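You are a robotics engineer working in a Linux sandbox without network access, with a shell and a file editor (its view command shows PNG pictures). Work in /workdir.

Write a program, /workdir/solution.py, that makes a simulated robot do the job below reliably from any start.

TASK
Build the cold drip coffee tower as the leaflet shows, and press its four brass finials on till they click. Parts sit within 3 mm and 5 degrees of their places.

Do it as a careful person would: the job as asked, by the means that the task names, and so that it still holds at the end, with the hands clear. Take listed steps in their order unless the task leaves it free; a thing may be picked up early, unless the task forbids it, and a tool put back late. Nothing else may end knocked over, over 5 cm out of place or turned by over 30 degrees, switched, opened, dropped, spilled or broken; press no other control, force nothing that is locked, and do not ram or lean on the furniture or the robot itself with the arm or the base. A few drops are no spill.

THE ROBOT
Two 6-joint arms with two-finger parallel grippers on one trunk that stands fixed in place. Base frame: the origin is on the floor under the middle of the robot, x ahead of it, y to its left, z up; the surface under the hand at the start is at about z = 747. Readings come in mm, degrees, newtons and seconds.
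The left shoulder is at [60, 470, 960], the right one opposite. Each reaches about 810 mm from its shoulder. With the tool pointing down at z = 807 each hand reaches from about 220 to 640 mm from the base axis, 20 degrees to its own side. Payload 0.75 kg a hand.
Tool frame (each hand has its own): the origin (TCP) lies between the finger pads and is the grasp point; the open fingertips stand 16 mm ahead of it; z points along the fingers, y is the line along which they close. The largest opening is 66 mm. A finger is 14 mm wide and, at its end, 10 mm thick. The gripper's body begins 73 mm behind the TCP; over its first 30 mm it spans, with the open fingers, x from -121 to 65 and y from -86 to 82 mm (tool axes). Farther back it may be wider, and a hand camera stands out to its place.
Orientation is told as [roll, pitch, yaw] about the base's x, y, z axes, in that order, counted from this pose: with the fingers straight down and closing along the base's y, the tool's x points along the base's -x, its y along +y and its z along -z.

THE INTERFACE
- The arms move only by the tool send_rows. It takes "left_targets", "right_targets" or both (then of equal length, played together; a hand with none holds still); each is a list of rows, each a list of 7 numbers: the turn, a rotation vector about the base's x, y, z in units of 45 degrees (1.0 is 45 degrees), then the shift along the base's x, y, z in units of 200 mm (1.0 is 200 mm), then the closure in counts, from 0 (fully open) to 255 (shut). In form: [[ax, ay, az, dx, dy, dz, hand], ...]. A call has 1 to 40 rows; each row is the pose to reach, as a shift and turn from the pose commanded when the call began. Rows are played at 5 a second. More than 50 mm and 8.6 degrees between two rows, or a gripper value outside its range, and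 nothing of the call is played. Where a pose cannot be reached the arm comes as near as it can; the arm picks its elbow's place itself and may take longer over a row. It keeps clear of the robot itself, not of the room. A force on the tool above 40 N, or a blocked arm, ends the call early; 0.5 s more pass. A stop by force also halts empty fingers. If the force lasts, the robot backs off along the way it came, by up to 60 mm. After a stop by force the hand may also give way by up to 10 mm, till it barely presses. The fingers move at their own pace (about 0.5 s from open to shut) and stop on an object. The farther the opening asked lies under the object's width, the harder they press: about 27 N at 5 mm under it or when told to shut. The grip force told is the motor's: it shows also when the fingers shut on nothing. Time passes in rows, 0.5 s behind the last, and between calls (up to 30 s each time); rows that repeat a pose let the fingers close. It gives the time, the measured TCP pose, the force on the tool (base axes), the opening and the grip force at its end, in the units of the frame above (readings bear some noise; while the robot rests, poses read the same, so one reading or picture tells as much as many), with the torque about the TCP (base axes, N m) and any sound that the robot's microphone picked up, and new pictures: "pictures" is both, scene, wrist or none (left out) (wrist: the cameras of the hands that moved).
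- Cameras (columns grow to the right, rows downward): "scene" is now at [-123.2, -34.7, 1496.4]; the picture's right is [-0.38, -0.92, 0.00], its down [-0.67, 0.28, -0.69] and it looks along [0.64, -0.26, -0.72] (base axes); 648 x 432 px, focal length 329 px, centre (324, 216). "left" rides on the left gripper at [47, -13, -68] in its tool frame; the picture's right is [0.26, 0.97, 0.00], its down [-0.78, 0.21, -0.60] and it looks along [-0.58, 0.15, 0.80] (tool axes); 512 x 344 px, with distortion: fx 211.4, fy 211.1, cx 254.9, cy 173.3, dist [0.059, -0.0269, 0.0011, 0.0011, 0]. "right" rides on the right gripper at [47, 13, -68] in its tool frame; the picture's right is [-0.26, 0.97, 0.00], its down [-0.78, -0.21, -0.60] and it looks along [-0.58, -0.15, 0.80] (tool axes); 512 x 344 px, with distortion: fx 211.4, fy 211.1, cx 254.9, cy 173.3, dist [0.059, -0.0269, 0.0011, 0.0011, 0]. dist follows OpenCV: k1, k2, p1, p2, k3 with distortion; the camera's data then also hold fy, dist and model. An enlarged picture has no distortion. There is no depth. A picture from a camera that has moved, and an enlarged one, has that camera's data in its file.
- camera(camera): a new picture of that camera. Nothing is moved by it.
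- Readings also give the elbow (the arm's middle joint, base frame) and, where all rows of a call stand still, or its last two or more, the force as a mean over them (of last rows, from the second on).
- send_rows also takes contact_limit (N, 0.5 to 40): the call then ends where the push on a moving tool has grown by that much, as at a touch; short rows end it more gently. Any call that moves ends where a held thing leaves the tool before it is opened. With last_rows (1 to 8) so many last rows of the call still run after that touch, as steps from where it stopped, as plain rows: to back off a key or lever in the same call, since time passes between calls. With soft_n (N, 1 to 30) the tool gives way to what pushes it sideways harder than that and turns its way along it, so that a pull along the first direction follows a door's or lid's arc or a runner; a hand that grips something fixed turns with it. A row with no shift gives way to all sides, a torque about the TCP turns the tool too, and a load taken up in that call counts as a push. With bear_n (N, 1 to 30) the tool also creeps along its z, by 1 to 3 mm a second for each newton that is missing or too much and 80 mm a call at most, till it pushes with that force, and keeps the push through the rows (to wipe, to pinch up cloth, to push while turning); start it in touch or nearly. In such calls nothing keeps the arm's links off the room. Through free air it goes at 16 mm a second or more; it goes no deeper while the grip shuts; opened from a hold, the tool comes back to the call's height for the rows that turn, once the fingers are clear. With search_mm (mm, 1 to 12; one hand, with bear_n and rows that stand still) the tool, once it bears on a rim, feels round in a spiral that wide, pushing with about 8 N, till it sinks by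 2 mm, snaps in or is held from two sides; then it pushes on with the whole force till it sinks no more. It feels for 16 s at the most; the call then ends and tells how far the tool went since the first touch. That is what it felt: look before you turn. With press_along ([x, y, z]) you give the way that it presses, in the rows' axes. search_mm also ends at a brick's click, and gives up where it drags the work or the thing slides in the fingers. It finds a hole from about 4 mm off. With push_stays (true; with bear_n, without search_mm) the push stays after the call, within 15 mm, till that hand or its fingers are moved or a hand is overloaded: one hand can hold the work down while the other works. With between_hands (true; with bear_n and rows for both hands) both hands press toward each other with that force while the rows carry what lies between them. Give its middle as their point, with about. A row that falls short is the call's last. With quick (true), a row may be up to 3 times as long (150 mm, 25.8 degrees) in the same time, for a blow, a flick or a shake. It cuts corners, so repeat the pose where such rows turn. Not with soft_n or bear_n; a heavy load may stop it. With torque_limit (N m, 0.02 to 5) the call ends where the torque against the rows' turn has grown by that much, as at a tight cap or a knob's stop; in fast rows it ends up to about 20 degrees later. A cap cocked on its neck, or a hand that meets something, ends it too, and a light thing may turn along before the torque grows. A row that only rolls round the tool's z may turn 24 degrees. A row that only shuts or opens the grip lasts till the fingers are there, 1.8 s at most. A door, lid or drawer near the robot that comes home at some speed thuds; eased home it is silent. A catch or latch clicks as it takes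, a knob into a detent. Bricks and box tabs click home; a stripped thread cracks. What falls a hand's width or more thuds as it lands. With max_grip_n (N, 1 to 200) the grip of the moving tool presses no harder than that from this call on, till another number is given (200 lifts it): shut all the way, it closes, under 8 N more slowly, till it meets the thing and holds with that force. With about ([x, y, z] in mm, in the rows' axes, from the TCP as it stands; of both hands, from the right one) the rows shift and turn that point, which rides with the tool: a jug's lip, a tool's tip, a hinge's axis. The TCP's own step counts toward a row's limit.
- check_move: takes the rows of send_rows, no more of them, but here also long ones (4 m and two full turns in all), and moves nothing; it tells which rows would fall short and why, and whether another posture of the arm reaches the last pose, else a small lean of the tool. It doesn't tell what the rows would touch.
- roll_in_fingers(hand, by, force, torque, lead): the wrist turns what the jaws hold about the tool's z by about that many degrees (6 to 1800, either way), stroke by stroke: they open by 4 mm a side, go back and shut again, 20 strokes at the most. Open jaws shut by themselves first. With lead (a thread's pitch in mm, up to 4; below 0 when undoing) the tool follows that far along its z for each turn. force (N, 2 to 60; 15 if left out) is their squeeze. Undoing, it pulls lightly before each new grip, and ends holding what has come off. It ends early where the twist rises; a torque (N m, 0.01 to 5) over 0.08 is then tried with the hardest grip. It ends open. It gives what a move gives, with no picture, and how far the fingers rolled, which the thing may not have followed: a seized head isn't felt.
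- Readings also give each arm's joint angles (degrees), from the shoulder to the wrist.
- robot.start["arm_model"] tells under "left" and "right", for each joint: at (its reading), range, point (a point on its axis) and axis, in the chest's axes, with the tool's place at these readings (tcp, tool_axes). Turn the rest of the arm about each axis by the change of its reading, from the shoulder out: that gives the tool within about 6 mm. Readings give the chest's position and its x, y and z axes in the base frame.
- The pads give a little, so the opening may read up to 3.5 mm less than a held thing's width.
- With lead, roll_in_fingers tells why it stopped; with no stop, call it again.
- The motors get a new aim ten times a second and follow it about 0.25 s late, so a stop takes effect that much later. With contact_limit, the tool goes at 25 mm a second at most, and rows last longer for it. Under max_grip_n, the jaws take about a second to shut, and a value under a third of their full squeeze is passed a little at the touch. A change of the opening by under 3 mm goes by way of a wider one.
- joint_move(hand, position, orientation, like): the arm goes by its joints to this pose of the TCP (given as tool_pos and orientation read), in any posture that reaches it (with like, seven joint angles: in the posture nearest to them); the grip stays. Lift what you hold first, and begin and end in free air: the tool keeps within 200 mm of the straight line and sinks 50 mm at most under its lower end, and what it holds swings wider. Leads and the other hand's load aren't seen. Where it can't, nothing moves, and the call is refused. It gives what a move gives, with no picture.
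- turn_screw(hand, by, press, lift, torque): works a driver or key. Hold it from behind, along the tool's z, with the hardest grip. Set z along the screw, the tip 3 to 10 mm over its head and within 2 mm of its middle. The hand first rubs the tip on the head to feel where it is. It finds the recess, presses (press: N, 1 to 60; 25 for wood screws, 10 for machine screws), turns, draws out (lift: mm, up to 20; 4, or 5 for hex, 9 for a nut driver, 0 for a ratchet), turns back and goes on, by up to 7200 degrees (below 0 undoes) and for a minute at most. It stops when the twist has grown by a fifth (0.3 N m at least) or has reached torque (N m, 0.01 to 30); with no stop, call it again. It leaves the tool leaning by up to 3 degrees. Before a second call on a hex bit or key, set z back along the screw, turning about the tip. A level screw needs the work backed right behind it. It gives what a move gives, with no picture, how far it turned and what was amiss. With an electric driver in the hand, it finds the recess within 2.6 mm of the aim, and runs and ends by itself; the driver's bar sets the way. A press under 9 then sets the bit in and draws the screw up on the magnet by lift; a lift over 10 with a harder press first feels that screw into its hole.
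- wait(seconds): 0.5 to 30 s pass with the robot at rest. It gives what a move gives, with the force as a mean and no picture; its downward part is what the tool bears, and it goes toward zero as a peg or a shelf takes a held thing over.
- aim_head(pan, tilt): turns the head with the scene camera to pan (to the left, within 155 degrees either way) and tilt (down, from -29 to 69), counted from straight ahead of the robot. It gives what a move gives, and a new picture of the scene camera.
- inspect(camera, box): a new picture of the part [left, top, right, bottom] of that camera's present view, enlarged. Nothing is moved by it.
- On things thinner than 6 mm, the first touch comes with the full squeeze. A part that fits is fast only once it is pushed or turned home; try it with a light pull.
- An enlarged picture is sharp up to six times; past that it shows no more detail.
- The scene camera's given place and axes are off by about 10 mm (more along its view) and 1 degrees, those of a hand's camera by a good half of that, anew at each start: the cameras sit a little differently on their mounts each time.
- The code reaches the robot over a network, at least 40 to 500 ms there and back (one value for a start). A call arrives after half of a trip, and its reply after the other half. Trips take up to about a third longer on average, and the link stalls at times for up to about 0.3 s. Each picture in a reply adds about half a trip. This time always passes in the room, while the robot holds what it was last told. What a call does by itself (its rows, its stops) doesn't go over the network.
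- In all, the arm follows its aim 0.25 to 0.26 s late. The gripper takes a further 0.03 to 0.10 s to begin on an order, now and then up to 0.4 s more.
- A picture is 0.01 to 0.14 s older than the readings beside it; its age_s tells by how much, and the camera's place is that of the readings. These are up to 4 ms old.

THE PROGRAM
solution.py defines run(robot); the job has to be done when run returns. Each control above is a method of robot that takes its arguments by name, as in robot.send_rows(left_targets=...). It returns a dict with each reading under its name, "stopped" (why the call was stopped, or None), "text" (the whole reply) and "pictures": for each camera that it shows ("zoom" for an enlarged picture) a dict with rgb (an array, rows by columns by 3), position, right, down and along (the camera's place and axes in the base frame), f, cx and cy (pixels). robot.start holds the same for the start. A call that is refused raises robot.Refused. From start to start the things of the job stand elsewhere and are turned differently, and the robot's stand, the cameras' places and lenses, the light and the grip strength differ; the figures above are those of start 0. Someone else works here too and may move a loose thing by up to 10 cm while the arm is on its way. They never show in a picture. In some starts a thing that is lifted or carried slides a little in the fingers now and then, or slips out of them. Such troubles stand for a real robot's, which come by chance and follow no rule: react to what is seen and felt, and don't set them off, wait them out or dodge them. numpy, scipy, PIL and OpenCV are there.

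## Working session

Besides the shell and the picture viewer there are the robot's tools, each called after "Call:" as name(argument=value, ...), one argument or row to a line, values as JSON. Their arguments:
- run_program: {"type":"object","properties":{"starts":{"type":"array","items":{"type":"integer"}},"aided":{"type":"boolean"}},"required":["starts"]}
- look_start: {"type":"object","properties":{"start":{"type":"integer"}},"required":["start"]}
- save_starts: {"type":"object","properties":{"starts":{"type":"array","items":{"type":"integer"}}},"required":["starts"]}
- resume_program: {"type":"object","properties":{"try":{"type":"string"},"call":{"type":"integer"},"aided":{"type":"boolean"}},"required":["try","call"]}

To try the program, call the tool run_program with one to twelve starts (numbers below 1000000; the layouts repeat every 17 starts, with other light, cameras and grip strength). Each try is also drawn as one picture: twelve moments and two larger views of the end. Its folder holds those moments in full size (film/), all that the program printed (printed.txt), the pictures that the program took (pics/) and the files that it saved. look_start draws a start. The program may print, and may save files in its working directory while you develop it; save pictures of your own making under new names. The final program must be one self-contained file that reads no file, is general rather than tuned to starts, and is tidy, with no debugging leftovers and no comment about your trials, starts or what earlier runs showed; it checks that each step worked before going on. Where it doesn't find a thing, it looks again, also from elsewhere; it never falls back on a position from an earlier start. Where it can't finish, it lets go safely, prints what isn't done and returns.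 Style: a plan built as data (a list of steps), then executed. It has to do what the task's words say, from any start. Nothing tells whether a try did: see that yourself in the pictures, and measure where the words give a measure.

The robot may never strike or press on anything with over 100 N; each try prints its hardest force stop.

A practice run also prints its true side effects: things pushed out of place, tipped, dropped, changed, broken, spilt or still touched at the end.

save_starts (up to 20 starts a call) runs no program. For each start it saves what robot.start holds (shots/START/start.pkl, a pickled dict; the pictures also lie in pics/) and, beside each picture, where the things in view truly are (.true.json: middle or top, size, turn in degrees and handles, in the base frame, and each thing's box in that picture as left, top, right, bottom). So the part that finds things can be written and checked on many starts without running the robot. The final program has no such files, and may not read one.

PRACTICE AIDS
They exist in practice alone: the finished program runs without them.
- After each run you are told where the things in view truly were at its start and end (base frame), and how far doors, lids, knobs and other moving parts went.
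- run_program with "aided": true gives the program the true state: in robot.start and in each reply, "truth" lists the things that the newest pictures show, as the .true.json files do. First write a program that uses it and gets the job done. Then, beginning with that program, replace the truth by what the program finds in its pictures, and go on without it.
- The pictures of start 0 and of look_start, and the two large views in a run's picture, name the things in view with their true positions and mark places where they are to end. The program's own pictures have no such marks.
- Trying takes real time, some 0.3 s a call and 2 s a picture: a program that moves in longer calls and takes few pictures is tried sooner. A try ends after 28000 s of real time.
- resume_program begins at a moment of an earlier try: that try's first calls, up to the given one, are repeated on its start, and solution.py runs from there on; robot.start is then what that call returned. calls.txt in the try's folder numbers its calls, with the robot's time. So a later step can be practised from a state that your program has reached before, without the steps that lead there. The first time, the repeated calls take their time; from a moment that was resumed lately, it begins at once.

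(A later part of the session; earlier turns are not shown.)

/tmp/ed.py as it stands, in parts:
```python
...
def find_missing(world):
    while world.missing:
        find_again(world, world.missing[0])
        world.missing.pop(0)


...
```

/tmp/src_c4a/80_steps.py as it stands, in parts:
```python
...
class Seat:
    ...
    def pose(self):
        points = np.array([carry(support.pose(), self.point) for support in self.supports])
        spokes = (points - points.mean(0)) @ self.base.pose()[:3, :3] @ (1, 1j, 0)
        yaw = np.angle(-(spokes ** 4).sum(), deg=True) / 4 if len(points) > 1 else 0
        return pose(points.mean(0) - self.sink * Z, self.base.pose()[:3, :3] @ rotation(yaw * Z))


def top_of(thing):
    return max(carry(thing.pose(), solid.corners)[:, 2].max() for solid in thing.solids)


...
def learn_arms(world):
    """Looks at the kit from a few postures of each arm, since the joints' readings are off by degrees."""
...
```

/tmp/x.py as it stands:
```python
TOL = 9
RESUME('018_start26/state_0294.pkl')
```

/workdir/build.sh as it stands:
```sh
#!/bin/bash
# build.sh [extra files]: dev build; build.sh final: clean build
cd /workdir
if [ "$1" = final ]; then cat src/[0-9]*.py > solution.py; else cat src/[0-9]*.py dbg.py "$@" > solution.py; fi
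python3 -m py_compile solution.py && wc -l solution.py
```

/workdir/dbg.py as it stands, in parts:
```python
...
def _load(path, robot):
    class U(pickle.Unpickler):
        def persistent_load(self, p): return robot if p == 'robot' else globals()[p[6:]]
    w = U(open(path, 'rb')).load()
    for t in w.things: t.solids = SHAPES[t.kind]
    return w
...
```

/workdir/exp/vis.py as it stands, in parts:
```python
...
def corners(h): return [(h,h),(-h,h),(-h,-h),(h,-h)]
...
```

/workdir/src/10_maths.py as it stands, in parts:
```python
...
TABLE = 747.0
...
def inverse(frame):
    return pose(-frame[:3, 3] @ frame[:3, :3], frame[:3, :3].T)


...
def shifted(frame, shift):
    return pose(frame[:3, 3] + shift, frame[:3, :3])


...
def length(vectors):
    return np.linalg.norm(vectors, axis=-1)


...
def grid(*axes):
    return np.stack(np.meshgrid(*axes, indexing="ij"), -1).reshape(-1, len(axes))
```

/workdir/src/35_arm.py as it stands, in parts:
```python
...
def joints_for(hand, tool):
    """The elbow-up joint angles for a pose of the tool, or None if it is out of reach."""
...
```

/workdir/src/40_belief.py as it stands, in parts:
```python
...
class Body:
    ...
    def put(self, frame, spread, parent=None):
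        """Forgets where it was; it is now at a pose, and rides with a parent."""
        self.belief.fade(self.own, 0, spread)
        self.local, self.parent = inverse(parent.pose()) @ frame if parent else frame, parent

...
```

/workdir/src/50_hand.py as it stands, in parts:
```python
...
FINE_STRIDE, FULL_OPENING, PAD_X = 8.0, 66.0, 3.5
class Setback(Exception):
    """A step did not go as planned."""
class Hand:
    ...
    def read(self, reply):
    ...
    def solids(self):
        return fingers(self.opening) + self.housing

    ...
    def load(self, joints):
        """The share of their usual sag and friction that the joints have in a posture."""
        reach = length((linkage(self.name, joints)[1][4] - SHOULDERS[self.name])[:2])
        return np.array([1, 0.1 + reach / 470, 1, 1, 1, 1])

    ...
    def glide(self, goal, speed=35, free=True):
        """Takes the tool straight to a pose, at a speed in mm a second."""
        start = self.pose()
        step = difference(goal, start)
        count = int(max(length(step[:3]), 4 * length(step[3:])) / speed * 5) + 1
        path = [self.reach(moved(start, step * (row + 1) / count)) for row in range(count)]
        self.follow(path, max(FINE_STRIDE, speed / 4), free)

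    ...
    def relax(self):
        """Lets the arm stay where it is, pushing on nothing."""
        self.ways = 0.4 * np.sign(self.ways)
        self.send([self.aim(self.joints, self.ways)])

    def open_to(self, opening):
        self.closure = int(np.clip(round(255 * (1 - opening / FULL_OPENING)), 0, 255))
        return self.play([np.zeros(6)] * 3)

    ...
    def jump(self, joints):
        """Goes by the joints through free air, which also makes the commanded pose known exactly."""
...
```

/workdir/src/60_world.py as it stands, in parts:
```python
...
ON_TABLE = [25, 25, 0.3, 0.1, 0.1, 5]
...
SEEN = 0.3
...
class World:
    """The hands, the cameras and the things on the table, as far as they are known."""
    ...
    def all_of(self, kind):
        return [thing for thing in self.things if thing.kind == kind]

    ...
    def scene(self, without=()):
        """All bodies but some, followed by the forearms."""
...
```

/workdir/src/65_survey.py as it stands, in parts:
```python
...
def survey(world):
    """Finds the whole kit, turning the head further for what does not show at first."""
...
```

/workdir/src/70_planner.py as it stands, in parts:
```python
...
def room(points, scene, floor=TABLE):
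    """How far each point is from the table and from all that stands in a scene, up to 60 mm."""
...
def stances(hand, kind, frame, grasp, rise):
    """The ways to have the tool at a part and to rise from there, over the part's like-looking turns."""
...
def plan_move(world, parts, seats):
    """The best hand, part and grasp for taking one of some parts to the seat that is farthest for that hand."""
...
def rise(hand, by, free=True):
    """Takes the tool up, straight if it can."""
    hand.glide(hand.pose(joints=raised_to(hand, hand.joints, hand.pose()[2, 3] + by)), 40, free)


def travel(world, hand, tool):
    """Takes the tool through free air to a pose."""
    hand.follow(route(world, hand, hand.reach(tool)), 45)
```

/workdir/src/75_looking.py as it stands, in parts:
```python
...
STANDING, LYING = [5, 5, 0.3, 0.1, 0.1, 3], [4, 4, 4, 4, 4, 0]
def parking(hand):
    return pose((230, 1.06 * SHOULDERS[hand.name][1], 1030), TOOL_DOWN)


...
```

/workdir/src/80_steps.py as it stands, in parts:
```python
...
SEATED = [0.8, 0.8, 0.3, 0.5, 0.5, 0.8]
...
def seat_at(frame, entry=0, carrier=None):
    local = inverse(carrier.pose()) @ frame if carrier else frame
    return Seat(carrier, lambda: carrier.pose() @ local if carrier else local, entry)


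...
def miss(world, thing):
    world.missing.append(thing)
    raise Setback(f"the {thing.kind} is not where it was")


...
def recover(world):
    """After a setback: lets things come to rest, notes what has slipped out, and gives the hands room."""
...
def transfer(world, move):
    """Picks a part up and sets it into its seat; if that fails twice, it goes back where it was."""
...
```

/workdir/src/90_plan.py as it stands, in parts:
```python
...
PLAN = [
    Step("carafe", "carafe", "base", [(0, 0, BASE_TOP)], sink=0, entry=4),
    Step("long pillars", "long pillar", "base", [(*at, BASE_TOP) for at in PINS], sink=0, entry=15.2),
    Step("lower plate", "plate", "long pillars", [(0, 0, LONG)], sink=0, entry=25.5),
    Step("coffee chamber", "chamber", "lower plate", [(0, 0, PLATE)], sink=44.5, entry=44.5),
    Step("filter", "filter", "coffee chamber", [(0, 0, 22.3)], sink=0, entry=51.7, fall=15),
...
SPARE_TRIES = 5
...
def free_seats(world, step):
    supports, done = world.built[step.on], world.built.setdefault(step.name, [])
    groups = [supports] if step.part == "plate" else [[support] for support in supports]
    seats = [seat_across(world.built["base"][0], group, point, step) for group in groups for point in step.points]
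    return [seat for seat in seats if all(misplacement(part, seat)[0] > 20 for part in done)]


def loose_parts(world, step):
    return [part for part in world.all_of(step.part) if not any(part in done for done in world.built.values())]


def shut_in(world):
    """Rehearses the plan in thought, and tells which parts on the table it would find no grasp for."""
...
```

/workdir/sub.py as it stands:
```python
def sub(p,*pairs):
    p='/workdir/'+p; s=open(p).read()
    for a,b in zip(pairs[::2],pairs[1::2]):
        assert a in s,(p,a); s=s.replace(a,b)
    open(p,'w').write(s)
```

```bash
cd /workdir; cat src/80_steps.py src/90_plan.py dbg.py dev.py ov.py
```

```text
# ---------------------------------------------------------------- picking and placing

# A place for a part: what it then rides with, a function that tells its pose, how far the part slides in, how far
# above its rest it is let go because the fingers can't follow, and whether it must click.
Seat = namedtuple("Seat", "carrier pose entry fall clicks", defaults=[0, False])
NUDGED = np.array([1.0, 1.0, 0, 0, 0, 0.5])
SHAKEN = [0.3, 0.3, 0.05, 0.12, 0.12, 0.2]
RELEASED = np.array([2.0, 2.0, 2.0, 2.0, 2.0, 1.5])
SEATED = [0.8, 0.8, 0.3, 0.5, 0.5, 0.8]
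SECOND_GUESSES = [(0, 0, 0), (0, 0, 0), (1.5, 0, 0), (-1.5, 0, 0), (0, 1.5, 0), (0, -1.5, 0)]
TOL = 2.5


def seat_at(frame, entry=0, carrier=None):
    local = inverse(carrier.pose()) @ frame if carrier else frame
    return Seat(carrier, lambda: carrier.pose() @ local if carrier else local, entry)


def misplacement(part, seat):
    """How far a part is from its seat: aside, above, and by how many degrees."""
    gap = inverse(seat.pose()) @ part.pose()
    yaw = abs((bearing(gap[:, 0]) + 45) % 90 - 45) if part.kind == "plate" else 0
    return length((part.pose() - seat.pose())[:2, 3]), (part.pose() - seat.pose())[2, 3], max(lean_of(gap), yaw)


def miss(world, thing):
    world.missing.append(thing)
    raise Setback(f"the {thing.kind} is not where it was")


def unsettle(world, holder):
    """A holder and what stands on it may have shifted within their play."""
    if holder:
        holder.loosen(holder.pose(), NUDGED * (0.3 if holder.kind == "base" else 1))
        for thing in world.things:
            if thing.parent is holder:
                thing.loosen(thing.pose(), SHAKEN)


def pick(world, move):
    """Comes down over a part under the eye of the hand's camera, grips it and lifts it."""
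    hand, part, holder = move.hand, move.part, move.part.parent

    def goal(above=0.0):
        return shifted(part.pose() @ move.grasp, above * Z)

    def confirm(qualities):
        if qualities.get(part, 0) < SEEN:
            part.loosen(part.pose(), [3, 3, 0.3, 1, 1, 1])
            if world.look(hand.name, [part]).get(part, 0) < SEEN:
                miss(world, holder if qualities.get(holder, 1) < SEEN / 2 else part)

    hand.open_to(move.jaw)
    clear = top_of(part) - goal()[2, 3] + 20
    travel(world, hand, hand.pose(joints=raised_to(hand, hand.reach(goal(clear)), goal(clear + 25)[2, 3])))
    confirm(look_round(world, hand, middle(part)))
    hand.settle(goal(clear), across=1.0, upward=4)
    confirm(world.look(hand.name, [hand, part]))
    hand.settle(goal(clear), across=1.0, upward=4)
    hand.glide(goal(4))
    world.look(hand.name, [hand, part])
    hand.settle(goal(), across=0.8, upward=0.8, tries=4)
    hand.relax()
    hand.close_on(move.grip.width)
    if abs(hand.opening - move.grip.width + 1.5) > 5:
        hand.open_to(move.jaw)
        part.loosen(part.pose(), 2 * NUDGED)
        raise Setback(f"the fingers missed the right place on the {part.kind}")
    hand.take(part, move.grip)
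    rise(hand, 60, False)
    unsettle(world, holder)
    hand.doubt_hold(0.5)
    world.look(hand.name, [part])


def press_home(world, hand, clicks):
    """Presses a held part down ever harder, till there is a click."""
    for force in (1, 3, 5, 7, 9, 11):
        if world.clicks == clicks and hand.force[2] < 30:
            hand.press(force, hand.held.pose()[:3, 3])
    return world.clicks > clicks


def insert(world, hand, seat, spin):
    """Lines a held part up over its seat and lowers it; where it lands on a rim, it is lifted and tried again."""
    part, clicks = hand.held, world.clicks

    def goal(above, aside=(0, 0, 0)):
        return shifted(seat.pose() @ spin, above * Z + aside) @ inverse(part.pose()) @ hand.pose()

    def foot():
        return carry(inverse(hand.pose()), part.pose()[:3, 3])

    def height():
        return misplacement(part, seat)[1] - seat.fall

    def look(doubt):
        hand.doubt_hold(doubt)
        return look_closely(world, hand, part, seat.pose()[:3, 3])

    travel(world, hand, goal(seat.entry + 20))
    qualities = look(1.5)
    if qualities.get(part, 0) < SEEN and look(4).get(part, 0) < SEEN:
        raise Setback(f"the {part.kind} can't be seen in the fingers")
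    if seat.carrier and max([1.5 * SEEN] * (len(qualities) < 2) + [qualities[thing] for thing in qualities if seat.carrier in (thing, thing.parent)], default=1) < SEEN:
        miss(world, seat.carrier)
    for aside in SECOND_GUESSES:
        hand.settle(goal(seat.entry + 8), foot(), 1.0, 3.0)
        look(0.2)
        hand.settle(goal(seat.entry + 3.5, aside), foot(), 0.5, 2.0)
        hand.glide(goal(seat.fall or -3, aside), 15 + seat.entry / 4, False)
        for _ in range(2):
            if height() > 1 and world.clicks == clicks:
                hand.glide(goal(seat.fall or -8), 25, False)
        if seat.clicks and height() < seat.entry - 3 and press_home(world, hand, clicks):
            return
        unsettle(world, seat.carrier)
        look(0.7)
        if height() < TOL and not seat.clicks:
            return
        hand.relax()
        rise(hand, seat.entry - seat.fall + 12 - height(), False)
    raise Setback(f"the {part.kind} won't go in")


def place(world, hand, seat):
    """Sets a held part into a seat, lets go, and checks how it sits."""
    part, release = hand.held, shifted(seat.pose(), seat.fall * Z)
    options = stances(hand, part.kind, release, inverse(part.pose()) @ hand.pose(), seat.entry - seat.fall + 20)
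    if not options:
        raise Setback(f"the {part.kind} lies badly in the fingers")
    stance = roomiest(hand, options, hand.grip, world.scene([*world.hands.values(), part]) + [Placed(part.solids, seat.pose())])
    if stance.frame is None:
        stance = options[0]._replace(jaw=min(hand.grip.width + 6, FULL_OPENING))
    spin = inverse(release) @ stance.frame
    insert(world, hand, seat, spin)
    hand.relax()
    hand.open_to(stance.jaw)
    hand.held = None
    part.put(seat.pose() @ spin, RELEASED, seat.carrier)
    rise(hand, top_of(part) - hand.pose()[2, 3] + 40)
    unsettle(world, seat.carrier)
    if look_closely(world, hand, part, middle(part)).get(part, 0) < SEEN:
        watch(world, hand, top_of(part))
        part.loosen(part.pose(), 2 * RELEASED)
        if look_closely(world, hand, part, middle(part)).get(part, 0) < SEEN:
            miss(world, part)
    aside, above, lean = misplacement(part, seat)
    if seat.carrier and not seat.clicks and (aside > 3 or above > TOL or lean > 4):
        raise Setback(f"the {part.kind} does not sit right")
    if seat.carrier:
        part.assume(seat.pose() @ spin, SEATED)


def recover(world):
    """After a setback: lets things come to rest, notes what has slipped out, and gives the hands room."""
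    world.call("wait", seconds=2)
    for hand in world.hands.values():
        if hand.held and hand.opening < 3:
            hand.held.put(hand.held.pose(), ON_TABLE)
            world.missing.append(hand.held)
            hand.held = None
        points = carry(hand.pose(), gripper_skin(hand.name, round(hand.opening))[0])
        if room(points, world.scene([*world.hands.values(), hand.held, *world.missing])).min() < 20:
            rise(hand, 45, False)


def transfer(world, move):
    """Picks a part up and sets it into its seat; if that fails twice, it goes back where it was."""
    hand, part = move.hand, move.part
    home = seat_at(part.pose(), move.seat.entry if part.parent else 0, part.parent)
    watch(world, world.other(hand), move.seat.pose()[2, 3] + move.seat.entry)
    pick(world, move)
    for seat in (move.seat, move.seat, home):
        try:
            find_missing(world)
            place(world, hand, seat)
            return seat is move.seat
        except Setback as setback:
            if not hand.held or hand.opening < 3 or seat is home:
                raise
            print(f"Trying again: {setback}.")
            recover(world)


def move_closer(world, part):
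    """Stands a part on a free and handy spot of the table, for a better grasp from there."""
    tower = world.built["base"][0].pose()[:3, 3]
    spots = grid(range(300, 480, 20), tower[1] + np.arange(-320, 321, 20), [TABLE])
    free = room(spots + 8 * Z, world.scene([*world.hands.values(), part]), 0) - length(part.solids[0].corners[0, :2]) / 2
    way = length(spots - part.pose()[:3, 3])
    costs = way / 10 - free + 100 * (length(spots - tower) < 170) + 100 * (way < 60)
    for spot in [spot for spot in np.argsort(costs) if free[spot] > 25][:24:3]:
        move = plan_move(world, [part], [seat_at(pose(spots[spot]))])
        if move:
            transfer(world, move)
            return
    raise Setback(f"no way was found to grasp the {part.kind}")


# ---------------------------------------------------------------- the plan

# A step of the leaflet: its part, the earlier step whose parts carry it, the points on each of those where it rests,
# and how far below such a point the part's own foot lies; the rest is as for a seat. A plate lies across all supports.
Step = namedtuple("Step", "name part on points sink entry fall clicks", defaults=[0, False])
PLAN = [
    Step("carafe", "carafe", "base", [(0, 0, BASE_TOP)], sink=0, entry=4),
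    Step("long pillars", "long pillar", "base", [(*at, BASE_TOP) for at in PINS], sink=0, entry=15.2),
    Step("lower plate", "plate", "long pillars", [(0, 0, LONG)], sink=0, entry=25.5),
    Step("coffee chamber", "chamber", "lower plate", [(0, 0, PLATE)], sink=44.5, entry=44.5),
    Step("filter", "filter", "coffee chamber", [(0, 0, 22.3)], sink=0, entry=51.7, fall=15),
    Step("short pillars", "short pillar", "long pillars", [(0, 0, LONG + PLATE)], sink=0, entry=15.5),
    Step("upper plate", "plate", "short pillars", [(0, 0, SHORT)], sink=0, entry=18.5),
    Step("finials", "finial", "short pillars", [(0, 0, SHORT + PLATE)], sink=0, entry=8.5, clicks=True),
    Step("water jar", "jar", "upper plate", [(0, 0, PLATE)], sink=34, entry=34),
    Step("lid", "lid", "water jar", [(0, 0, 92)], sink=7, entry=7),
    Step("needle", "needle", "lid", [(0, 0, 26)], sink=94.5, entry=94.5),
]
SPARE_TRIES = 5


def seat_across(base, supports, point, step):
    def locate():
        points = np.array([carry(support.pose(), point) for support in supports])
        spokes = (points - points.mean(0)) @ base.pose()[:3, :3] @ (1, 1j, 0)
        yaw = np.angle(-(spokes ** 4).sum(), deg=True) / 4 if len(points) > 1 else 0
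        return pose(points.mean(0) - step.sink * Z, base.pose()[:3, :3] @ rotation(yaw * Z))

    return Seat(base, locate, step.entry, step.fall, step.clicks)


def free_seats(world, step):
    supports, done = world.built[step.on], world.built.setdefault(step.name, [])
    groups = [supports] if step.part == "plate" else [[support] for support in supports]
    seats = [seat_across(world.built["base"][0], group, point, step) for group in groups for point in step.points]
    return [seat for seat in seats if all(misplacement(part, seat)[0] > 20 for part in done)]


def loose_parts(world, step):
    return [part for part in world.all_of(step.part) if not any(part in done for done in world.built.values())]


def shut_in(world):
    """Rehearses the plan in thought, and tells which parts on the table it would find no grasp for."""
    trial, blocked = copy.deepcopy(world, {id(world.robot): None}), []
    for step in PLAN:
        for _ in range(min(len(free_seats(trial, step)), len(loose_parts(trial, step)))):
            parts, seats = loose_parts(trial, step), free_seats(trial, step)
            move = plan_move(trial, parts, seats) if step.part in ("chamber", "filter", "finial", "lid") else Move(0, None, parts[0], seat=seats[0])
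            part, seat = (move.part, move.seat) if move else (parts[0], seats[0])
            if not move or move.cost > 10:
                blocked.append(world.things[trial.things.index(part)])
            part.put(seat.pose(), SEATED, seat.carrier)
            trial.built[step.name].append(part)
    return blocked


def bring(world, step):
    """Takes one more part of a step to its seat, by way of a better spot if need be."""
    parts, seats = loose_parts(world, step), free_seats(world, step)
    if not parts:
        survey(world)
        raise Setback(f"a {step.part} was not found")
    for part, seat in itertools.product(parts, seats):
        if length(part.pose()[:3, 3] - seat.pose()[:3, 3]) < 30:
            parts, seats = [part], [seat]
    moves = (plan_move(world, parts, choice) for choice in [seats] + [[seat] for seat in seats[:-1]])
    move = next(filter(None, moves), None)
    if move is None:
        move_closer(world, parts[0])
    elif transfer(world, move):
        world.built[step.name].append(move.part)


def persist(world, tries, done, action):
    """Repeats an action till something is done, recovering from setbacks."""
    for _ in range(tries):
        if not done():
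            try:
                find_missing(world)
                action()
            except Setback as setback:
                print(f"Trying again: {setback}.")
                recover(world)
                if any(hand.held for hand in world.hands.values()):
                    raise
    return done()


def prepare(robot):
    world = World(robot)
    for hand in world.hands.values():
        hand.glide(shifted(hand.pose(), Z * max(10, 1010 - hand.pose()[2, 3])), 150, False)
        hand.jump(joints_for(hand.name, parking(hand)))
    survey(world)
    learn_arms(world)
    world.built["base"] = world.all_of("base")
    for part in shut_in(world):
        start = part.pose()[:3, 3]
        persist(world, 3, lambda: not world.missing and length(part.pose()[:3, 3] - start) > 110, lambda: move_closer(world, part))
    return world


def run(robot):
    cv2.setNumThreads(1)
    world = prepare(robot)
    for step in PLAN:
        if not persist(world, len(free_seats(world, step)) + SPARE_TRIES, lambda: not free_seats(world, step), lambda: bring(world, step)):
            print("Not done:", step.name)
            break
    for hand in world.hands.values():
        travel(world, hand, parking(hand))

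# ================= development logging =================
import os, time, pickle, traceback
np.set_printoptions(precision=1, suppress=True, linewidth=200)
os.makedirs('ov', exist_ok=True)
_LOG = open('log.txt', 'w'); _S = dict(n=0, k=0, t=0, w=None, fits=[])
def L(*a): print(*a, file=_LOG, flush=True)
_call = World.call
def call(self, control, **k):
    _S['w'] = self
    try: r = _call(self, control, **k)
    except Setback as e: L('REFUSED', e); raise
    _S['n'] += 1; _S['t'] = r.get('t', _S['t'])
    if 'left_tool_pos' in r:
        hs = [h for h in HANDS if h + '_targets' in k or k.get('hand') == h]
        extra = [l for l in r['text'].split('\n') if not l.startswith(('t:', 'left', 'right', 'chest', 'head', 'truth'))]
        L(f"#{_S['n']} t{_S['t']:.0f} {control[:4]}", *[f"{h[0]} x{len(k.get(h + '_targets', []))} p{self.hands[h].pose()[:3, 3]} F{self.hands[h].force} g{self.hands[h].opening} {r[h + '_grasp_force']}" for h in hs], r['stopped'] or '', str(extra)[:200] if extra else '')
    if r.get('truth'): _S['truth'] = r['truth']
    return r
World.call = call
_D = []
_send = Hand.send
def send(self, commands, *a, **o):
    q0 = self.joints.copy(); t0 = _S['t']; c0 = self.command.copy()
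    r = _send(self, commands, *a, **o)
    _D.append(dict(n=_S['n'], hand=self.name, q0=q0, q=self.joints.copy(), c0=c0, cs=np.array(commands), t=_S['t'], F=self.force, T=r[self.name + '_ft_torque'], held=self.held and self.held.kind, path=_S.pop('path', None), free=_S.pop('free', None), ways=self.ways.copy(), sag=self.sag.copy()))
    return r
Hand.send = send
_follow = Hand.follow
def follow(self, path, stride=FINE_STRIDE, free=True):
    _S['path'], _S['free'] = np.array(path), free
    return _follow(self, path, stride, free)
Hand.follow = follow
_fit = World.fit
def fit(self, view, body):
    before = inverse(self.cameras[view.camera].pose()) @ body.pose()
    q = _fit(self, view, body)
    if q is not None:
        d = inverse(before) @ inverse(self.cameras[view.camera].pose()) @ body.pose()
        _S['fits'].append((body, q, length(d[:3, 3]), length(turn_of(d))))
    return q
World.fit = fit
_picture = World.picture
def _flush(self):
    v = _S.pop('view', None)
    if v is not None and _S['fits']:
        k = 2 if v.size[0] < 700 else 1
        im = cv2.resize(v.rgb[:, :, ::-1].clip(0, 255).astype(np.uint8), None, fx=k, fy=k, interpolation=cv2.INTER_CUBIC)
        B = self.bodies(); fr = self.cameras[v.camera].pose()
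        for o in v.outlines(fr, self.scene(), [B.index(f[0]) for f in _S['fits'] if f[0] in B], 8).values():
            off, wt = v.edge_offsets(o, 2)
            for p, a, b in zip(o.pixels, off, wt): cv2.circle(im, tuple(int(x) for x in ((p + .5) * k - .5) * 16), 22, (0, 255, 0) if b > .3 and abs(a) < 1 else (0, 0, 255), -1, cv2.LINE_AA, 4)
        cv2.imwrite(f"ov/{_S['vn']:04d}_{v.camera}.jpg", im, [1, 88])
        L(f"  [{_S['vn']}] {v.camera} f{v.focal[0]:.0f}:", ' '.join(f"{getattr(b, 'kind', 'hand')[:5].strip()} {q:.2f}/{d:.1f}/{a:.1f}" for b, q, d, a in _S['fits']))
    _S['fits'] = []
def picture(self, *a):
    _flush(self); v = _picture(self, *a)
    if v is not None: _S['view'], _S['vn'] = v, _S['n']
    return v
World.picture = picture
_look = World.look
def look(self, *a):
    r = _look(self, *a); _flush(self); return r
World.look = look
def _wrap(name, info=lambda *a: ''):
    f = globals()[name]
    def g(*a, **k):
        L(f">> {name} {info(*a)} (cpu {time.process_time():.0f})")
        try: return f(*a, **k)
        except Setback as e: L('!! Setback in', name, e); raise
    globals()[name] = g
import sys, types, io, resource
class _P(pickle.Pickler):
    def persistent_id(self, o):
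        if o is _S['w'].robot: return 'robot'
        if isinstance(o, type) and globals().get(o.__name__) is o and o.__module__ == __name__: return 'class ' + o.__name__
    def reducer_override(self, o):
        if type(o).__module__ == __name__ and not isinstance(o, (type, tuple)):
            d = dict(o.__dict__)
            if isinstance(o, View): d['rgb'] = None; d['blurred'] = {}
            return (object.__new__, (type(o),), d)
        return NotImplemented
def _snap(w):
    _P(open(f"state_{_S['n']:04d}.pkl", 'wb')).dump(w); return ''
def _load(path, robot):
    class U(pickle.Unpickler):
        def persistent_load(self, p): return robot if p == 'robot' else globals()[p[6:]]
    w = U(open(path, 'rb')).load()
    for t in w.things: t.solids = SHAPES[t.kind]
    return w
def RESUME(path):
    global prepare
    def prepare(robot):
        w = _load('/workdir/runs/' + path, robot); _S['w'] = w; _S['n'] = int(path[-8:-4]); return w
_wrap('bring', lambda w, s: s.name + _snap(w))
_wrap('find_again', lambda w, t: t.kind + _snap(w))
_wrap('move_closer', lambda w, t: t.kind + _snap(w))
_wrap('pick', lambda w, m: f"{m.part.kind} {m.hand.name} tilt {180 - lean_of(m.grasp):.0f} h {m.grip.floor} jaw {m.jaw} cost {m.cost:.1f} at {m.part.pose()[:3, 3]}")
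_wrap('place', lambda w, h, s: _S.update(seat=s) or f"{h.held.kind} seat {s.pose()[:3, 3]}")
_las = look_closely
def look_closely(world, hand, part, point):
    r = _las(world, hand, part, point); p = part.pose()
    L(f"  == {'held' if hand.held else 'FREE'} {part.kind} q{r.get(part, -1):.2f} part-seat {(p - _S['seat'].pose())[:3, 3]} lean {lean_of(p):.1f} corr {world.belief.mean[part.own]}"); return r
_search = search
def search(*a):
    r = _search(*a); L('  search', a[0].camera, ' '.join(f'{f.merit:.2f}{f.pose[:2, 3].round()}' for f in r[:5])); return r
_run = run
def run(robot):
    try: _run(robot)
    except Exception as e: print(traceback.format_exc()[-400:] if not isinstance(e, Setback) else f'END {e}'); L(traceback.format_exc())
    w = _S['w']; _snap(w); pickle.dump(_D, open('moves.pkl', 'wb')); print('calls', _S['n'], 't', _S['t'], 'cpu', round(time.process_time()), 'MB', resource.getrusage(0).ru_maxrss // 1024)
    for h in w.hands.values(): L(h.name, 'offsets', w.belief.mean[h.own[:9]], 'sag', h.sag.round(2).tolist(), h.friction.round(2).tolist())
import os; os.environ['OMP_NUM_THREADS']='1'; os.environ['OPENBLAS_NUM_THREADS']='1'
import glob,pickle,time,json,sys
for _f in sorted(glob.glob('/workdir/src/[0-9]*.py')): exec(compile(open(_f).read(),_f,'exec'))
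np.set_printoptions(precision=2,suppress=True,linewidth=170); cv2.setNumThreads(1); A=np.array
def overlay(v,frame,scene,k=1,gamma=1,outl=None):
    im=cv2.resize((255*(v.rgb[:,:,::-1]/255.)**gamma).astype(np.uint8),None,fx=k,fy=k,interpolation=cv2.INTER_CUBIC)
    for o in (outl or v.outlines(frame,scene,range(len(scene)))).values():
        off,w=v.edge_offsets(o,2)
        for p,a,b in zip(o.pixels,off,w): cv2.circle(im,tuple(int(x) for x in ((p+.5)*k-.5)*16),12,(0,255,0) if b>.3 and abs(a)<1 else (0,0,255),-1,cv2.LINE_AA,4)
    return im
def truth(s): return json.load(open(f'/workdir/shots/{s}/pics/000_scene.true.json'))['things']
import sys,glob,cv2,numpy as np
d=sys.argv[1]; ims=[]; W=int(sys.argv[2])
for n in sys.argv[3:]:
    f=glob.glob(f'runs/{d}/ov/{int(n):04d}_*')[0]; im=cv2.imread(f); im=cv2.resize(im,(W,W*2//3),interpolation=cv2.INTER_AREA); cv2.putText(im,f.split('/')[-1][:-4],(4,16),0,.55,(0,255,255),2); ims.append(im)
c=max(1,1320//W)
while len(ims)%c: ims.append(ims[0]*0)
cv2.imwrite('pics/ov.jpg',np.vstack([np.hstack(ims[i:i+c]) for i in range(0,len(ims),c)]),[1,90])
```

View /workdir/start0/pics/000_scene.png

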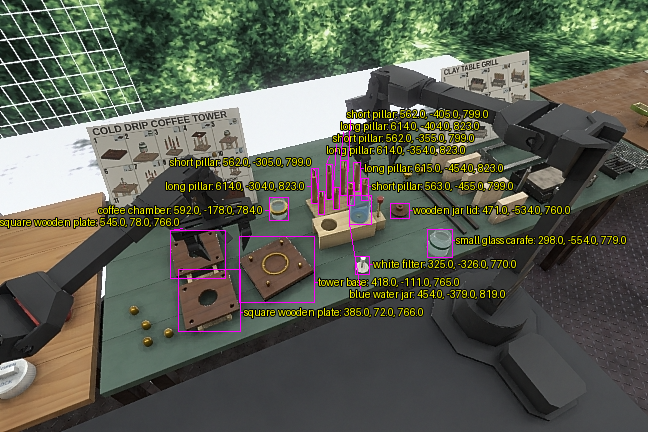

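```bash
cd /workdir; python3 -c "
import json
d=json.load(open('shots/0/pics/000_scene.true.json'))
for t in d['things']: print(t)
print({k:v for k,v in d.items() if k!='things'})
"; ls pics | head -50; cat /tmp/e.py; cat sub.py
```

```text
{'name': 'tower base', 'centre': [418.0, -111.0, 765.0], 'size': [150.0, 150.0, 36.0], 'yaw': 102.0, 'tilt': 0, 'foot_top_z': [747.0, 783.0], 'box': [239, 236, 314, 302]}
{'name': 'long pillar', 'centre': [614.0, -304.0, 823.0], 'size': [19.0, 19.0, 132.0], 'yaw': -90.0, 'tilt': 0, 'foot_top_z': [757.0, 889.0], 'box': [311, 168, 318, 203]}
{'name': 'short pillar', 'centre': [562.0, -305.0, 799.0], 'size': [19.0, 19.0, 85.0], 'yaw': -90.0, 'tilt': 0, 'foot_top_z': [757.0, 842.0], 'box': [318, 191, 324, 214]}
{'name': 'long pillar', 'centre': [614.0, -354.0, 823.0], 'size': [19.0, 19.0, 132.0], 'yaw': -90.0, 'tilt': 0, 'foot_top_z': [757.0, 889.0], 'box': [326, 164, 332, 199]}
{'name': 'short pillar', 'centre': [562.0, -355.0, 799.0], 'size': [19.0, 19.0, 85.0], 'yaw': -90.0, 'tilt': 0, 'foot_top_z': [757.0, 842.0], 'box': [333, 187, 339, 209]}
{'name': 'long pillar', 'centre': [614.0, -404.0, 823.0], 'size': [19.0, 19.0, 132.0], 'yaw': -90.0, 'tilt': 0, 'foot_top_z': [757.0, 889.0], 'box': [340, 160, 347, 195]}
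{'name': 'short pillar', 'centre': [562.0, -405.0, 799.0], 'size': [19.0, 19.0, 85.0], 'yaw': -90.0, 'tilt': 0, 'foot_top_z': [757.0, 842.0], 'box': [347, 182, 354, 205]}
{'name': 'long pillar', 'centre': [615.0, -454.0, 823.0], 'size': [19.0, 19.0, 132.0], 'yaw': -90.0, 'tilt': 0, 'foot_top_z': [757.0, 889.0], 'box': [353, 162, 360, 191]}
{'name': 'short pillar', 'centre': [563.0, -455.0, 799.0], 'size': [19.0, 19.0, 85.0], 'yaw': -90.0, 'tilt': 0, 'foot_top_z': [757.0, 842.0], 'box': [361, 178, 368, 200]}
{'name': 'square wooden plate', 'centre': [385.0, 72.0, 766.0], 'size': [126.0, 126.0, 10.0], 'yaw': -88.0, 'tilt': 0, 'foot_top_z': [761.0, 771.0], 'box': [178, 269, 240, 331]}
{'name': 'square wooden plate', 'centre': [545.0, 78.0, 766.0], 'size': [126.0, 126.0, 10.0], 'yaw': -88.0, 'tilt': 0, 'foot_top_z': [761.0, 771.0], 'box': [170, 230, 225, 278]}
{'name': 'small glass carafe', 'centre': [298.0, -554.0, 779.0], 'size': [58.0, 58.0, 65.0], 'yaw': 147.0, 'tilt': 0, 'foot_top_z': [747.0, 812.0], 'box': [427, 229, 452, 257]}
{'name': 'coffee chamber', 'centre': [592.0, -178.0, 784.0], 'size': [56.0, 56.0, 74.0], 'yaw': -43.0, 'tilt': 0, 'foot_top_z': [747.0, 821.0], 'box': [269, 197, 288, 220]}
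{'name': 'white filter', 'centre': [325.0, -326.0, 770.0], 'size': [36.0, 36.0, 47.0], 'yaw': 116.0, 'tilt': 0, 'foot_top_z': [747.0, 794.0], 'box': [355, 256, 369, 274]}
{'name': 'blue water jar', 'centre': [454.0, -379.0, 819.0], 'size': [58.0, 58.0, 92.0], 'yaw': -95.0, 'tilt': 0, 'foot_top_z': [773.0, 865.0], 'box': [349, 195, 371, 224]}
{'name': 'wooden jar lid', 'centre': [471.0, -534.0, 760.0], 'size': [58.0, 58.0, 26.0], 'yaw': 165.0, 'tilt': 0, 'foot_top_z': [747.0, 773.0], 'box': [390, 203, 409, 218]}
{'time_s': 0.0}
a.png
a0.png
a1.png
a17.png
a23.png
a4.png
b.png
ov.jpg
import sys; NS=list(map(int,sys.argv[1:])); sys.argv=sys.argv[:1]
exec(open('/workdir/dev.py').read())
def wl(n):
    w=pickle.load(open(f'/tmp/w{n}.pkl','rb')); w.built={'base':w.all_of('base')}; w.missing=[]
    for t in w.things: t.solids=SHAPES[t.kind]
    return w
def why(w,parts,seats):
    sc=w.scene(w.hands.values())
    for hand in w.hands.values():
      seat=max(seats,key=lambda seat: length(seat.pose()[:3,3]-SHOULDERS[hand.name]))
      for part in parts:
        for grip in GRIPS[part.kind]:
            o=[]
            for tilt in range(0,80,7):
                g=grasp_of(grip,tilt); pk=stances(hand,part.kind,part.pose(),g,60); pt=stances(hand,part.kind,shifted(seat.pose(),seat.fall*Z),g,seat.entry+20-seat.fall)
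                af=w.scene([*w.hands.values(),part])+[Placed(part.solids,seat.pose())]
                o.append(('-' if not pk else 'x' if roomiest(hand,pk,grip,sc).frame is None else 'P')+('-' if not pt else 'x' if roomiest(hand,pt,grip,af).frame is None else 'S'))
            if any(x[0]!='-' for x in o): print('    ',hand.name,part.pose()[:2,3].round(),seat.pose()[:2,3].round(),grip.floor,' '.join(o))
for n in NS:
    w=wl(n); o=[]; t0=time.time()
    for step in PLAN:
        w.built[step.name]=[]
        while seats:=free_seats(w,step):
            parts=[p for p in w.all_of(step.part) if not any(p in d for d in w.built.values())]
            m=plan_move(w,parts,seats)
            if m is None: o.append(step.part[:3]+':NONE'); part,seat=parts[0],seats[0]; print(n,step.name); why(w,parts,seats)
            else: part,seat=m.part,m.seat; o.append(f"{step.part[:3]}:{m.hand.name[0]}{180-lean_of(m.grasp):.0f}/{m.cost:.0f}")
            part.put(seat.pose(),SEATED,seat.carrier); w.built[step.name].append(part)
    print(n,round(time.time()-t0),w.built['base'][0].pose()[:2,3].round(),' '.join(o))
def sub(p,*pairs):
    p='/workdir/'+p; s=open(p).read()
    for a,b in zip(pairs[::2],pairs[1::2]):
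        assert a in s,(p,a); s=s.replace(a,b)
    open(p,'w').write(s)
```

```bash
cd /workdir; cat > /tmp/p.py <<'EOF'
exec(open('/workdir/sub.py').read())
sub('src/80_steps.py',
'''    if seat.carrier and max([1.5 * SEEN] * (len(qualities) < 2) + [qualities[thing] for thing in qualities if seat.carrier in (thing, thing.parent)], default=1) < SEEN:
        miss(world, seat.carrier)
''','''    landmarks = [quality for thing, quality in qualities.items() if seat.carrier in (thing, thing.parent)]
    if seat.carrier and max(landmarks, default=1) < SEEN:
        miss(world, seat.carrier)
''',
'''def move_closer(world, part):
    """Stands a part on a free and handy spot of the table, for a better grasp from there."""
    tower = world.built["base"][0].pose()[:3, 3]
    spots = grid(range(300, 480, 20), tower[1] + np.arange(-320, 321, 20), [TABLE])
    free = room(spots + 8 * Z, world.scene([*world.hands.values(), part]), 0) - length(part.solids[0].corners[0, :2]) / 2
    way = length(spots - part.pose()[:3, 3])
    costs = way / 10 - free + 100 * (length(spots - tower) < 170) + 100 * (way < 60)
    for spot in [spot for spot in np.argsort(costs) if free[spot] > 25][:24:3]:
        move = plan_move(world, [part], [seat_at(pose(spots[spot]))])
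        if move:
            transfer(world, move)
            return
    raise Setback(f"no way was found to grasp the {part.kind}")
''','''def free_spots(world, part):
    """Handy spots of the table for a part, best first: with room round them, and neither at it nor at the tower."""
    tower = world.all_of("base")[0].pose()[:3, 3]
    spots = grid(range(300, 480, 20), tower[1] + np.arange(-320, 321, 20), [TABLE])
    radius = length(part.solids[0].corners[0, :2]) / 2
    free = room(spots + 8 * Z, world.scene([*world.hands.values(), part]), 0) - radius
    way = length(spots - part.pose()[:3, 3])
    costs = way / 10 - free + 100 * (length(spots - tower) < 170) + 100 * (way < 60)
    return [spots[spot] for spot in np.argsort(costs) if free[spot] > 25]


def move_closer(world, part):
    """Stands a part on a free spot, for a better grasp from there."""
    moves = (plan_move(world, [part], [seat_at(pose(spot))]) for spot in free_spots(world, part)[:24:3])
    move = next(filter(None, moves), None)
    if move is None:
        raise Setback(f"no way was found to grasp the {part.kind}")
    return transfer(world, move)


def put_down(world, hand):
    """Lowers what a hand can't get rid of otherwise onto a free spot, without looking, and lets go there."""
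    part = hand.held
    options = (stances(hand, part.kind, pose(spot), inverse(part.pose()) @ hand.pose(), 50) for spot in free_spots(world, part))
    for stance, *_ in itertools.islice(filter(None, options), 1):
        tool = hand.pose(joints=stance.joints)
        travel(world, hand, shifted(tool, 40 * Z))
        hand.glide(shifted(tool, -2 * Z), 20, False)
        hand.relax()
        hand.open_to(FULL_OPENING)
        hand.held = None
        part.put(stance.frame, STANDING)
        rise(hand, top_of(part) - tool[2, 3] + 40)
''',
'''        if hand.held and hand.opening < 3:
            hand.held.put(hand.held.pose(), ON_TABLE)
''','''        if hand.held and hand.opening < 3:
            print(f"The {hand.held.kind} has slipped out.")
            hand.held.put(hand.held.pose(), ON_TABLE)
''')
s=open('/workdir/src/90_plan.py').read()
i=s.index('def shut_in')
s=s[:i]+'''def shut_in(world):
    """Rehearses the plan in thought, and tells which small parts it would find no good grasp for when they are due."""
    trial, blocked = copy.deepcopy(world, {id(world.robot): None}), []
    for step in PLAN:
        while (parts := loose_parts(trial, step)) and (seats := free_seats(trial, step)):
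            part, seat = parts[0], seats[0]
            if step.part in ("chamber", "filter", "finial", "lid"):
                move = plan_move(trial, parts, seats)
                part, seat = (move.part, move.seat) if move else (part, seat)
                if not move or move.cost > 10:
                    blocked.append(world.things[trial.things.index(part)])
            part.put(seat.pose(), SEATED, seat.carrier)
            trial.built[step.name].append(part)
    return blocked


def bring(world, step):
    """Takes one more part of a step toward its seat. Tells whether that completes the step."""
    parts, seats = loose_parts(world, step), free_seats(world, step)
    if not parts:
        survey(world)
        raise Setback(f"a {step.part} was not found")
    for part, seat in itertools.product(parts, seats):
        if length(part.pose()[:3, 3] - seat.pose()[:3, 3]) < 30:
            parts, seats = [part], [seat]
    moves = (plan_move(world, parts, choice) for choice in [seats] + [[seat] for seat in seats[:-1]])
    move = next(filter(None, moves), None)
    if move is None:
        move_closer(world, parts[0])
    elif transfer(world, move):
        world.built[step.name].append(move.part)
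    return not free_seats(world, step)


def persist(world, tries, action, *arguments):
    """Repeats an action till it tells that it is done, recovering from setbacks."""
    for _ in range(tries):
        try:
            recover(world)
            find_missing(world)
            if action(world, *arguments):
                return True
        except Setback as setback:
            world.setback = setback
    return False


def prepare(robot):
    world = World(robot)
    for hand in world.hands.values():
        hand.glide(shifted(hand.pose(), Z * max(10, 1010 - hand.pose()[2, 3])), 150, False)
        hand.jump(joints_for(hand.name, parking(hand)))
    survey(world)
    learn_arms(world)
    world.built["base"] = world.all_of("base")
    return world
'''
EOF
echo
```

```text
(no output)
```

```bash
cd /workdir; python3 - <<'EOF'
s=open('/tmp/p.py').read()
i=s.index('def persist(world, tries, action')
s=s[:i]+'''def persist(world, tries, action, *arguments):
    """Repeats an action till it tells that it is done, recovering from setbacks."""
    for _ in range(tries):
        try:
            find_missing(world)
            if action(world, *arguments):
                return
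        except Setback as setback:
            print(f"Setback: {setback}.")
            with contextlib.suppress(Setback):
                recover(world)
            empty_hands(world)
    raise Setback("there were too many setbacks")


def empty_hands(world):
    for hand in world.hands.values():
        if hand.held:
            put_down(world, hand)


def prepare(world):
    """Gets the arms out of the picture, finds the kit, and moves parts away that the tower would shut in."""
    for hand in world.hands.values():
        hand.glide(shifted(hand.pose(), Z * max(10, 1010 - hand.pose()[2, 3])), 150, False)
        hand.jump(joints_for(hand.name, parking(hand)))
    survey(world)
    world.built["base"] = world.all_of("base")
    if not world.built["base"]:
        raise Setback("the tower's base was not found")
    learn_arms(world)
    for part in shut_in(world):
        with contextlib.suppress(Setback):
            persist(world, 3, move_closer, part)


def run(robot):
    cv2.setNumThreads(1)
    world, to_do = World(robot), list(PLAN)
    try:
        prepare(world)
        while to_do:
            persist(world, len(free_seats(world, to_do[0])) + SPARE_TRIES, bring, to_do[0])
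            to_do.pop(0)
        print("The tower is built.")
    except Setback as setback:
        print(f"Giving up, as {setback}. Not done: {', '.join(step.name for step in to_do)}.")
    for hand in world.hands.values():
        with contextlib.suppress(Setback):
            if hand.held:
                put_down(world, hand)
            travel(world, hand, parking(hand))
\'\'\'
s=s.replace("""            empty_hands(world)
""","""            for hand in world.hands.values():
                put_down(world, hand)
""").replace("""def empty_hands(world):
    for hand in world.hands.values():
        if hand.held:
            put_down(world, hand)


""","").replace("""            if hand.held:
                put_down(world, hand)
            travel""","""            put_down(world, hand)
            travel""")
open('/workdir/src/90_plan.py','w').write(s)
sub('src/80_steps.py',"""    part = hand.held
    options = (stances""","""    part = hand.held
    if part is None:
        return
    options = (stances""", 'print(f"Trying again: {setback}.")','print(f"Setback: {setback}.")')
sub('src/10_maths.py','import copy','import contextlib\\nimport copy')
'''
open('/tmp/p.py','w').write(s)
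EOF
python3 /tmp/p.py; python3 - <<'EOF'
exec(open('/workdir/sub.py').read())
sub('dbg.py',"""    def prepare(robot):
        w = _load('/workdir/runs/' + path, robot); _S['w'] = w; _S['n'] = int(path[-8:-4]); return w
""","""    def prepare(world):
        w = _load('/workdir/runs/' + path, world.robot); world.__dict__ = w.__dict__; _S['w'] = world; _S['n'] = int(path[-8:-4])
        for h in world.hands.values(): h.world = world
""")
sub('src/90_plan.py',"""    parts, seats = loose_parts(world, step), free_seats(world, step)
    if not parts:
        survey""","""    parts, seats = loose_parts(world, step), free_seats(world, step)
    if not seats:
        return True
    if not parts:
        survey""")
EOF
sed -n 60,125p src/90_plan.py; grep -E "cpu" runs/021_start26/log.txt | tail -3; cat runs/021_start26/printed.txt
```

```text
    """Takes one more part of a step toward its seat. Tells whether that completes the step."""
    parts, seats = loose_parts(world, step), free_seats(world, step)
    if not seats:
        return True
    if not parts:
        survey(world)
        raise Setback(f"a {step.part} was not found")
    for part, seat in itertools.product(parts, seats):
        if length(part.pose()[:3, 3] - seat.pose()[:3, 3]) < 30:
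            parts, seats = [part], [seat]
    moves = (plan_move(world, parts, choice) for choice in [seats] + [[seat] for seat in seats[:-1]])
    move = next(filter(None, moves), None)
    if move is None:
        move_closer(world, parts[0])
    elif transfer(world, move):
        world.built[step.name].append(move.part)
    return not free_seats(world, step)


def persist(world, tries, action, *arguments):
    """Repeats an action till it tells that it is done, recovering from setbacks."""
    for _ in range(tries):
        try:
            find_missing(world)
            if action(world, *arguments):
                return
        except Setback as setback:
            print(f"Setback: {setback}.")
            with contextlib.suppress(Setback):
                recover(world)
            for hand in world.hands.values():
                put_down(world, hand)
    raise Setback("there were too many setbacks")


def prepare(world):
    """Gets the arms out of the picture, finds the kit, and moves parts away that the tower would shut in."""
    for hand in world.hands.values():
        hand.glide(shifted(hand.pose(), Z * max(10, 1010 - hand.pose()[2, 3])), 150, False)
        hand.jump(joints_for(hand.name, parking(hand)))
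    survey(world)
    world.built["base"] = world.all_of("base")
    if not world.built["base"]:
        raise Setback("the tower's base was not found")
    learn_arms(world)
    for part in shut_in(world):
        with contextlib.suppress(Setback):
            persist(world, 3, move_closer, part)


def run(robot):
    cv2.setNumThreads(1)
    world, to_do = World(robot), list(PLAN)
    try:
        prepare(world)
        while to_do:
            persist(world, len(free_seats(world, to_do[0])) + SPARE_TRIES, bring, to_do[0])
            to_do.pop(0)
        print("The tower is built.")
    except Setback as setback:
        print(f"Giving up, as {setback}. Not done: {', '.join(step.name for step in to_do)}.")
    for hand in world.hands.values():
        with contextlib.suppress(Setback):
            put_down(world, hand)
            travel(world, hand, parking(hand))
>> bring finials (cpu 69)
>> pick finial left tilt 42 h 3 jaw 33.4 cost 3.7 at [321.9 414.  747. ] (cpu 70)
>> place finial seat [488.3 -10.5 958.9] (cpu 71)
the right arm can't reach that far
the left arm was stopped: stopped in row 4 (left hand): the force on the tool passed its limit at 50 N (the readings are from after the stop); the commanded pose is now the measured one
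END the left arm was stopped: stopped in row 4 (left hand): the force on the tool passed its limit at 50 N (the readings are from after the stop); the commanded pose is now the measured one
calls 584 t 1050.7 cpu 74 MB 121
```

```bash
cd /workdir; echo "TOL = 9" > /tmp/x.py; ./build.sh /tmp/x.py
```

```text
1820 solution.py
```

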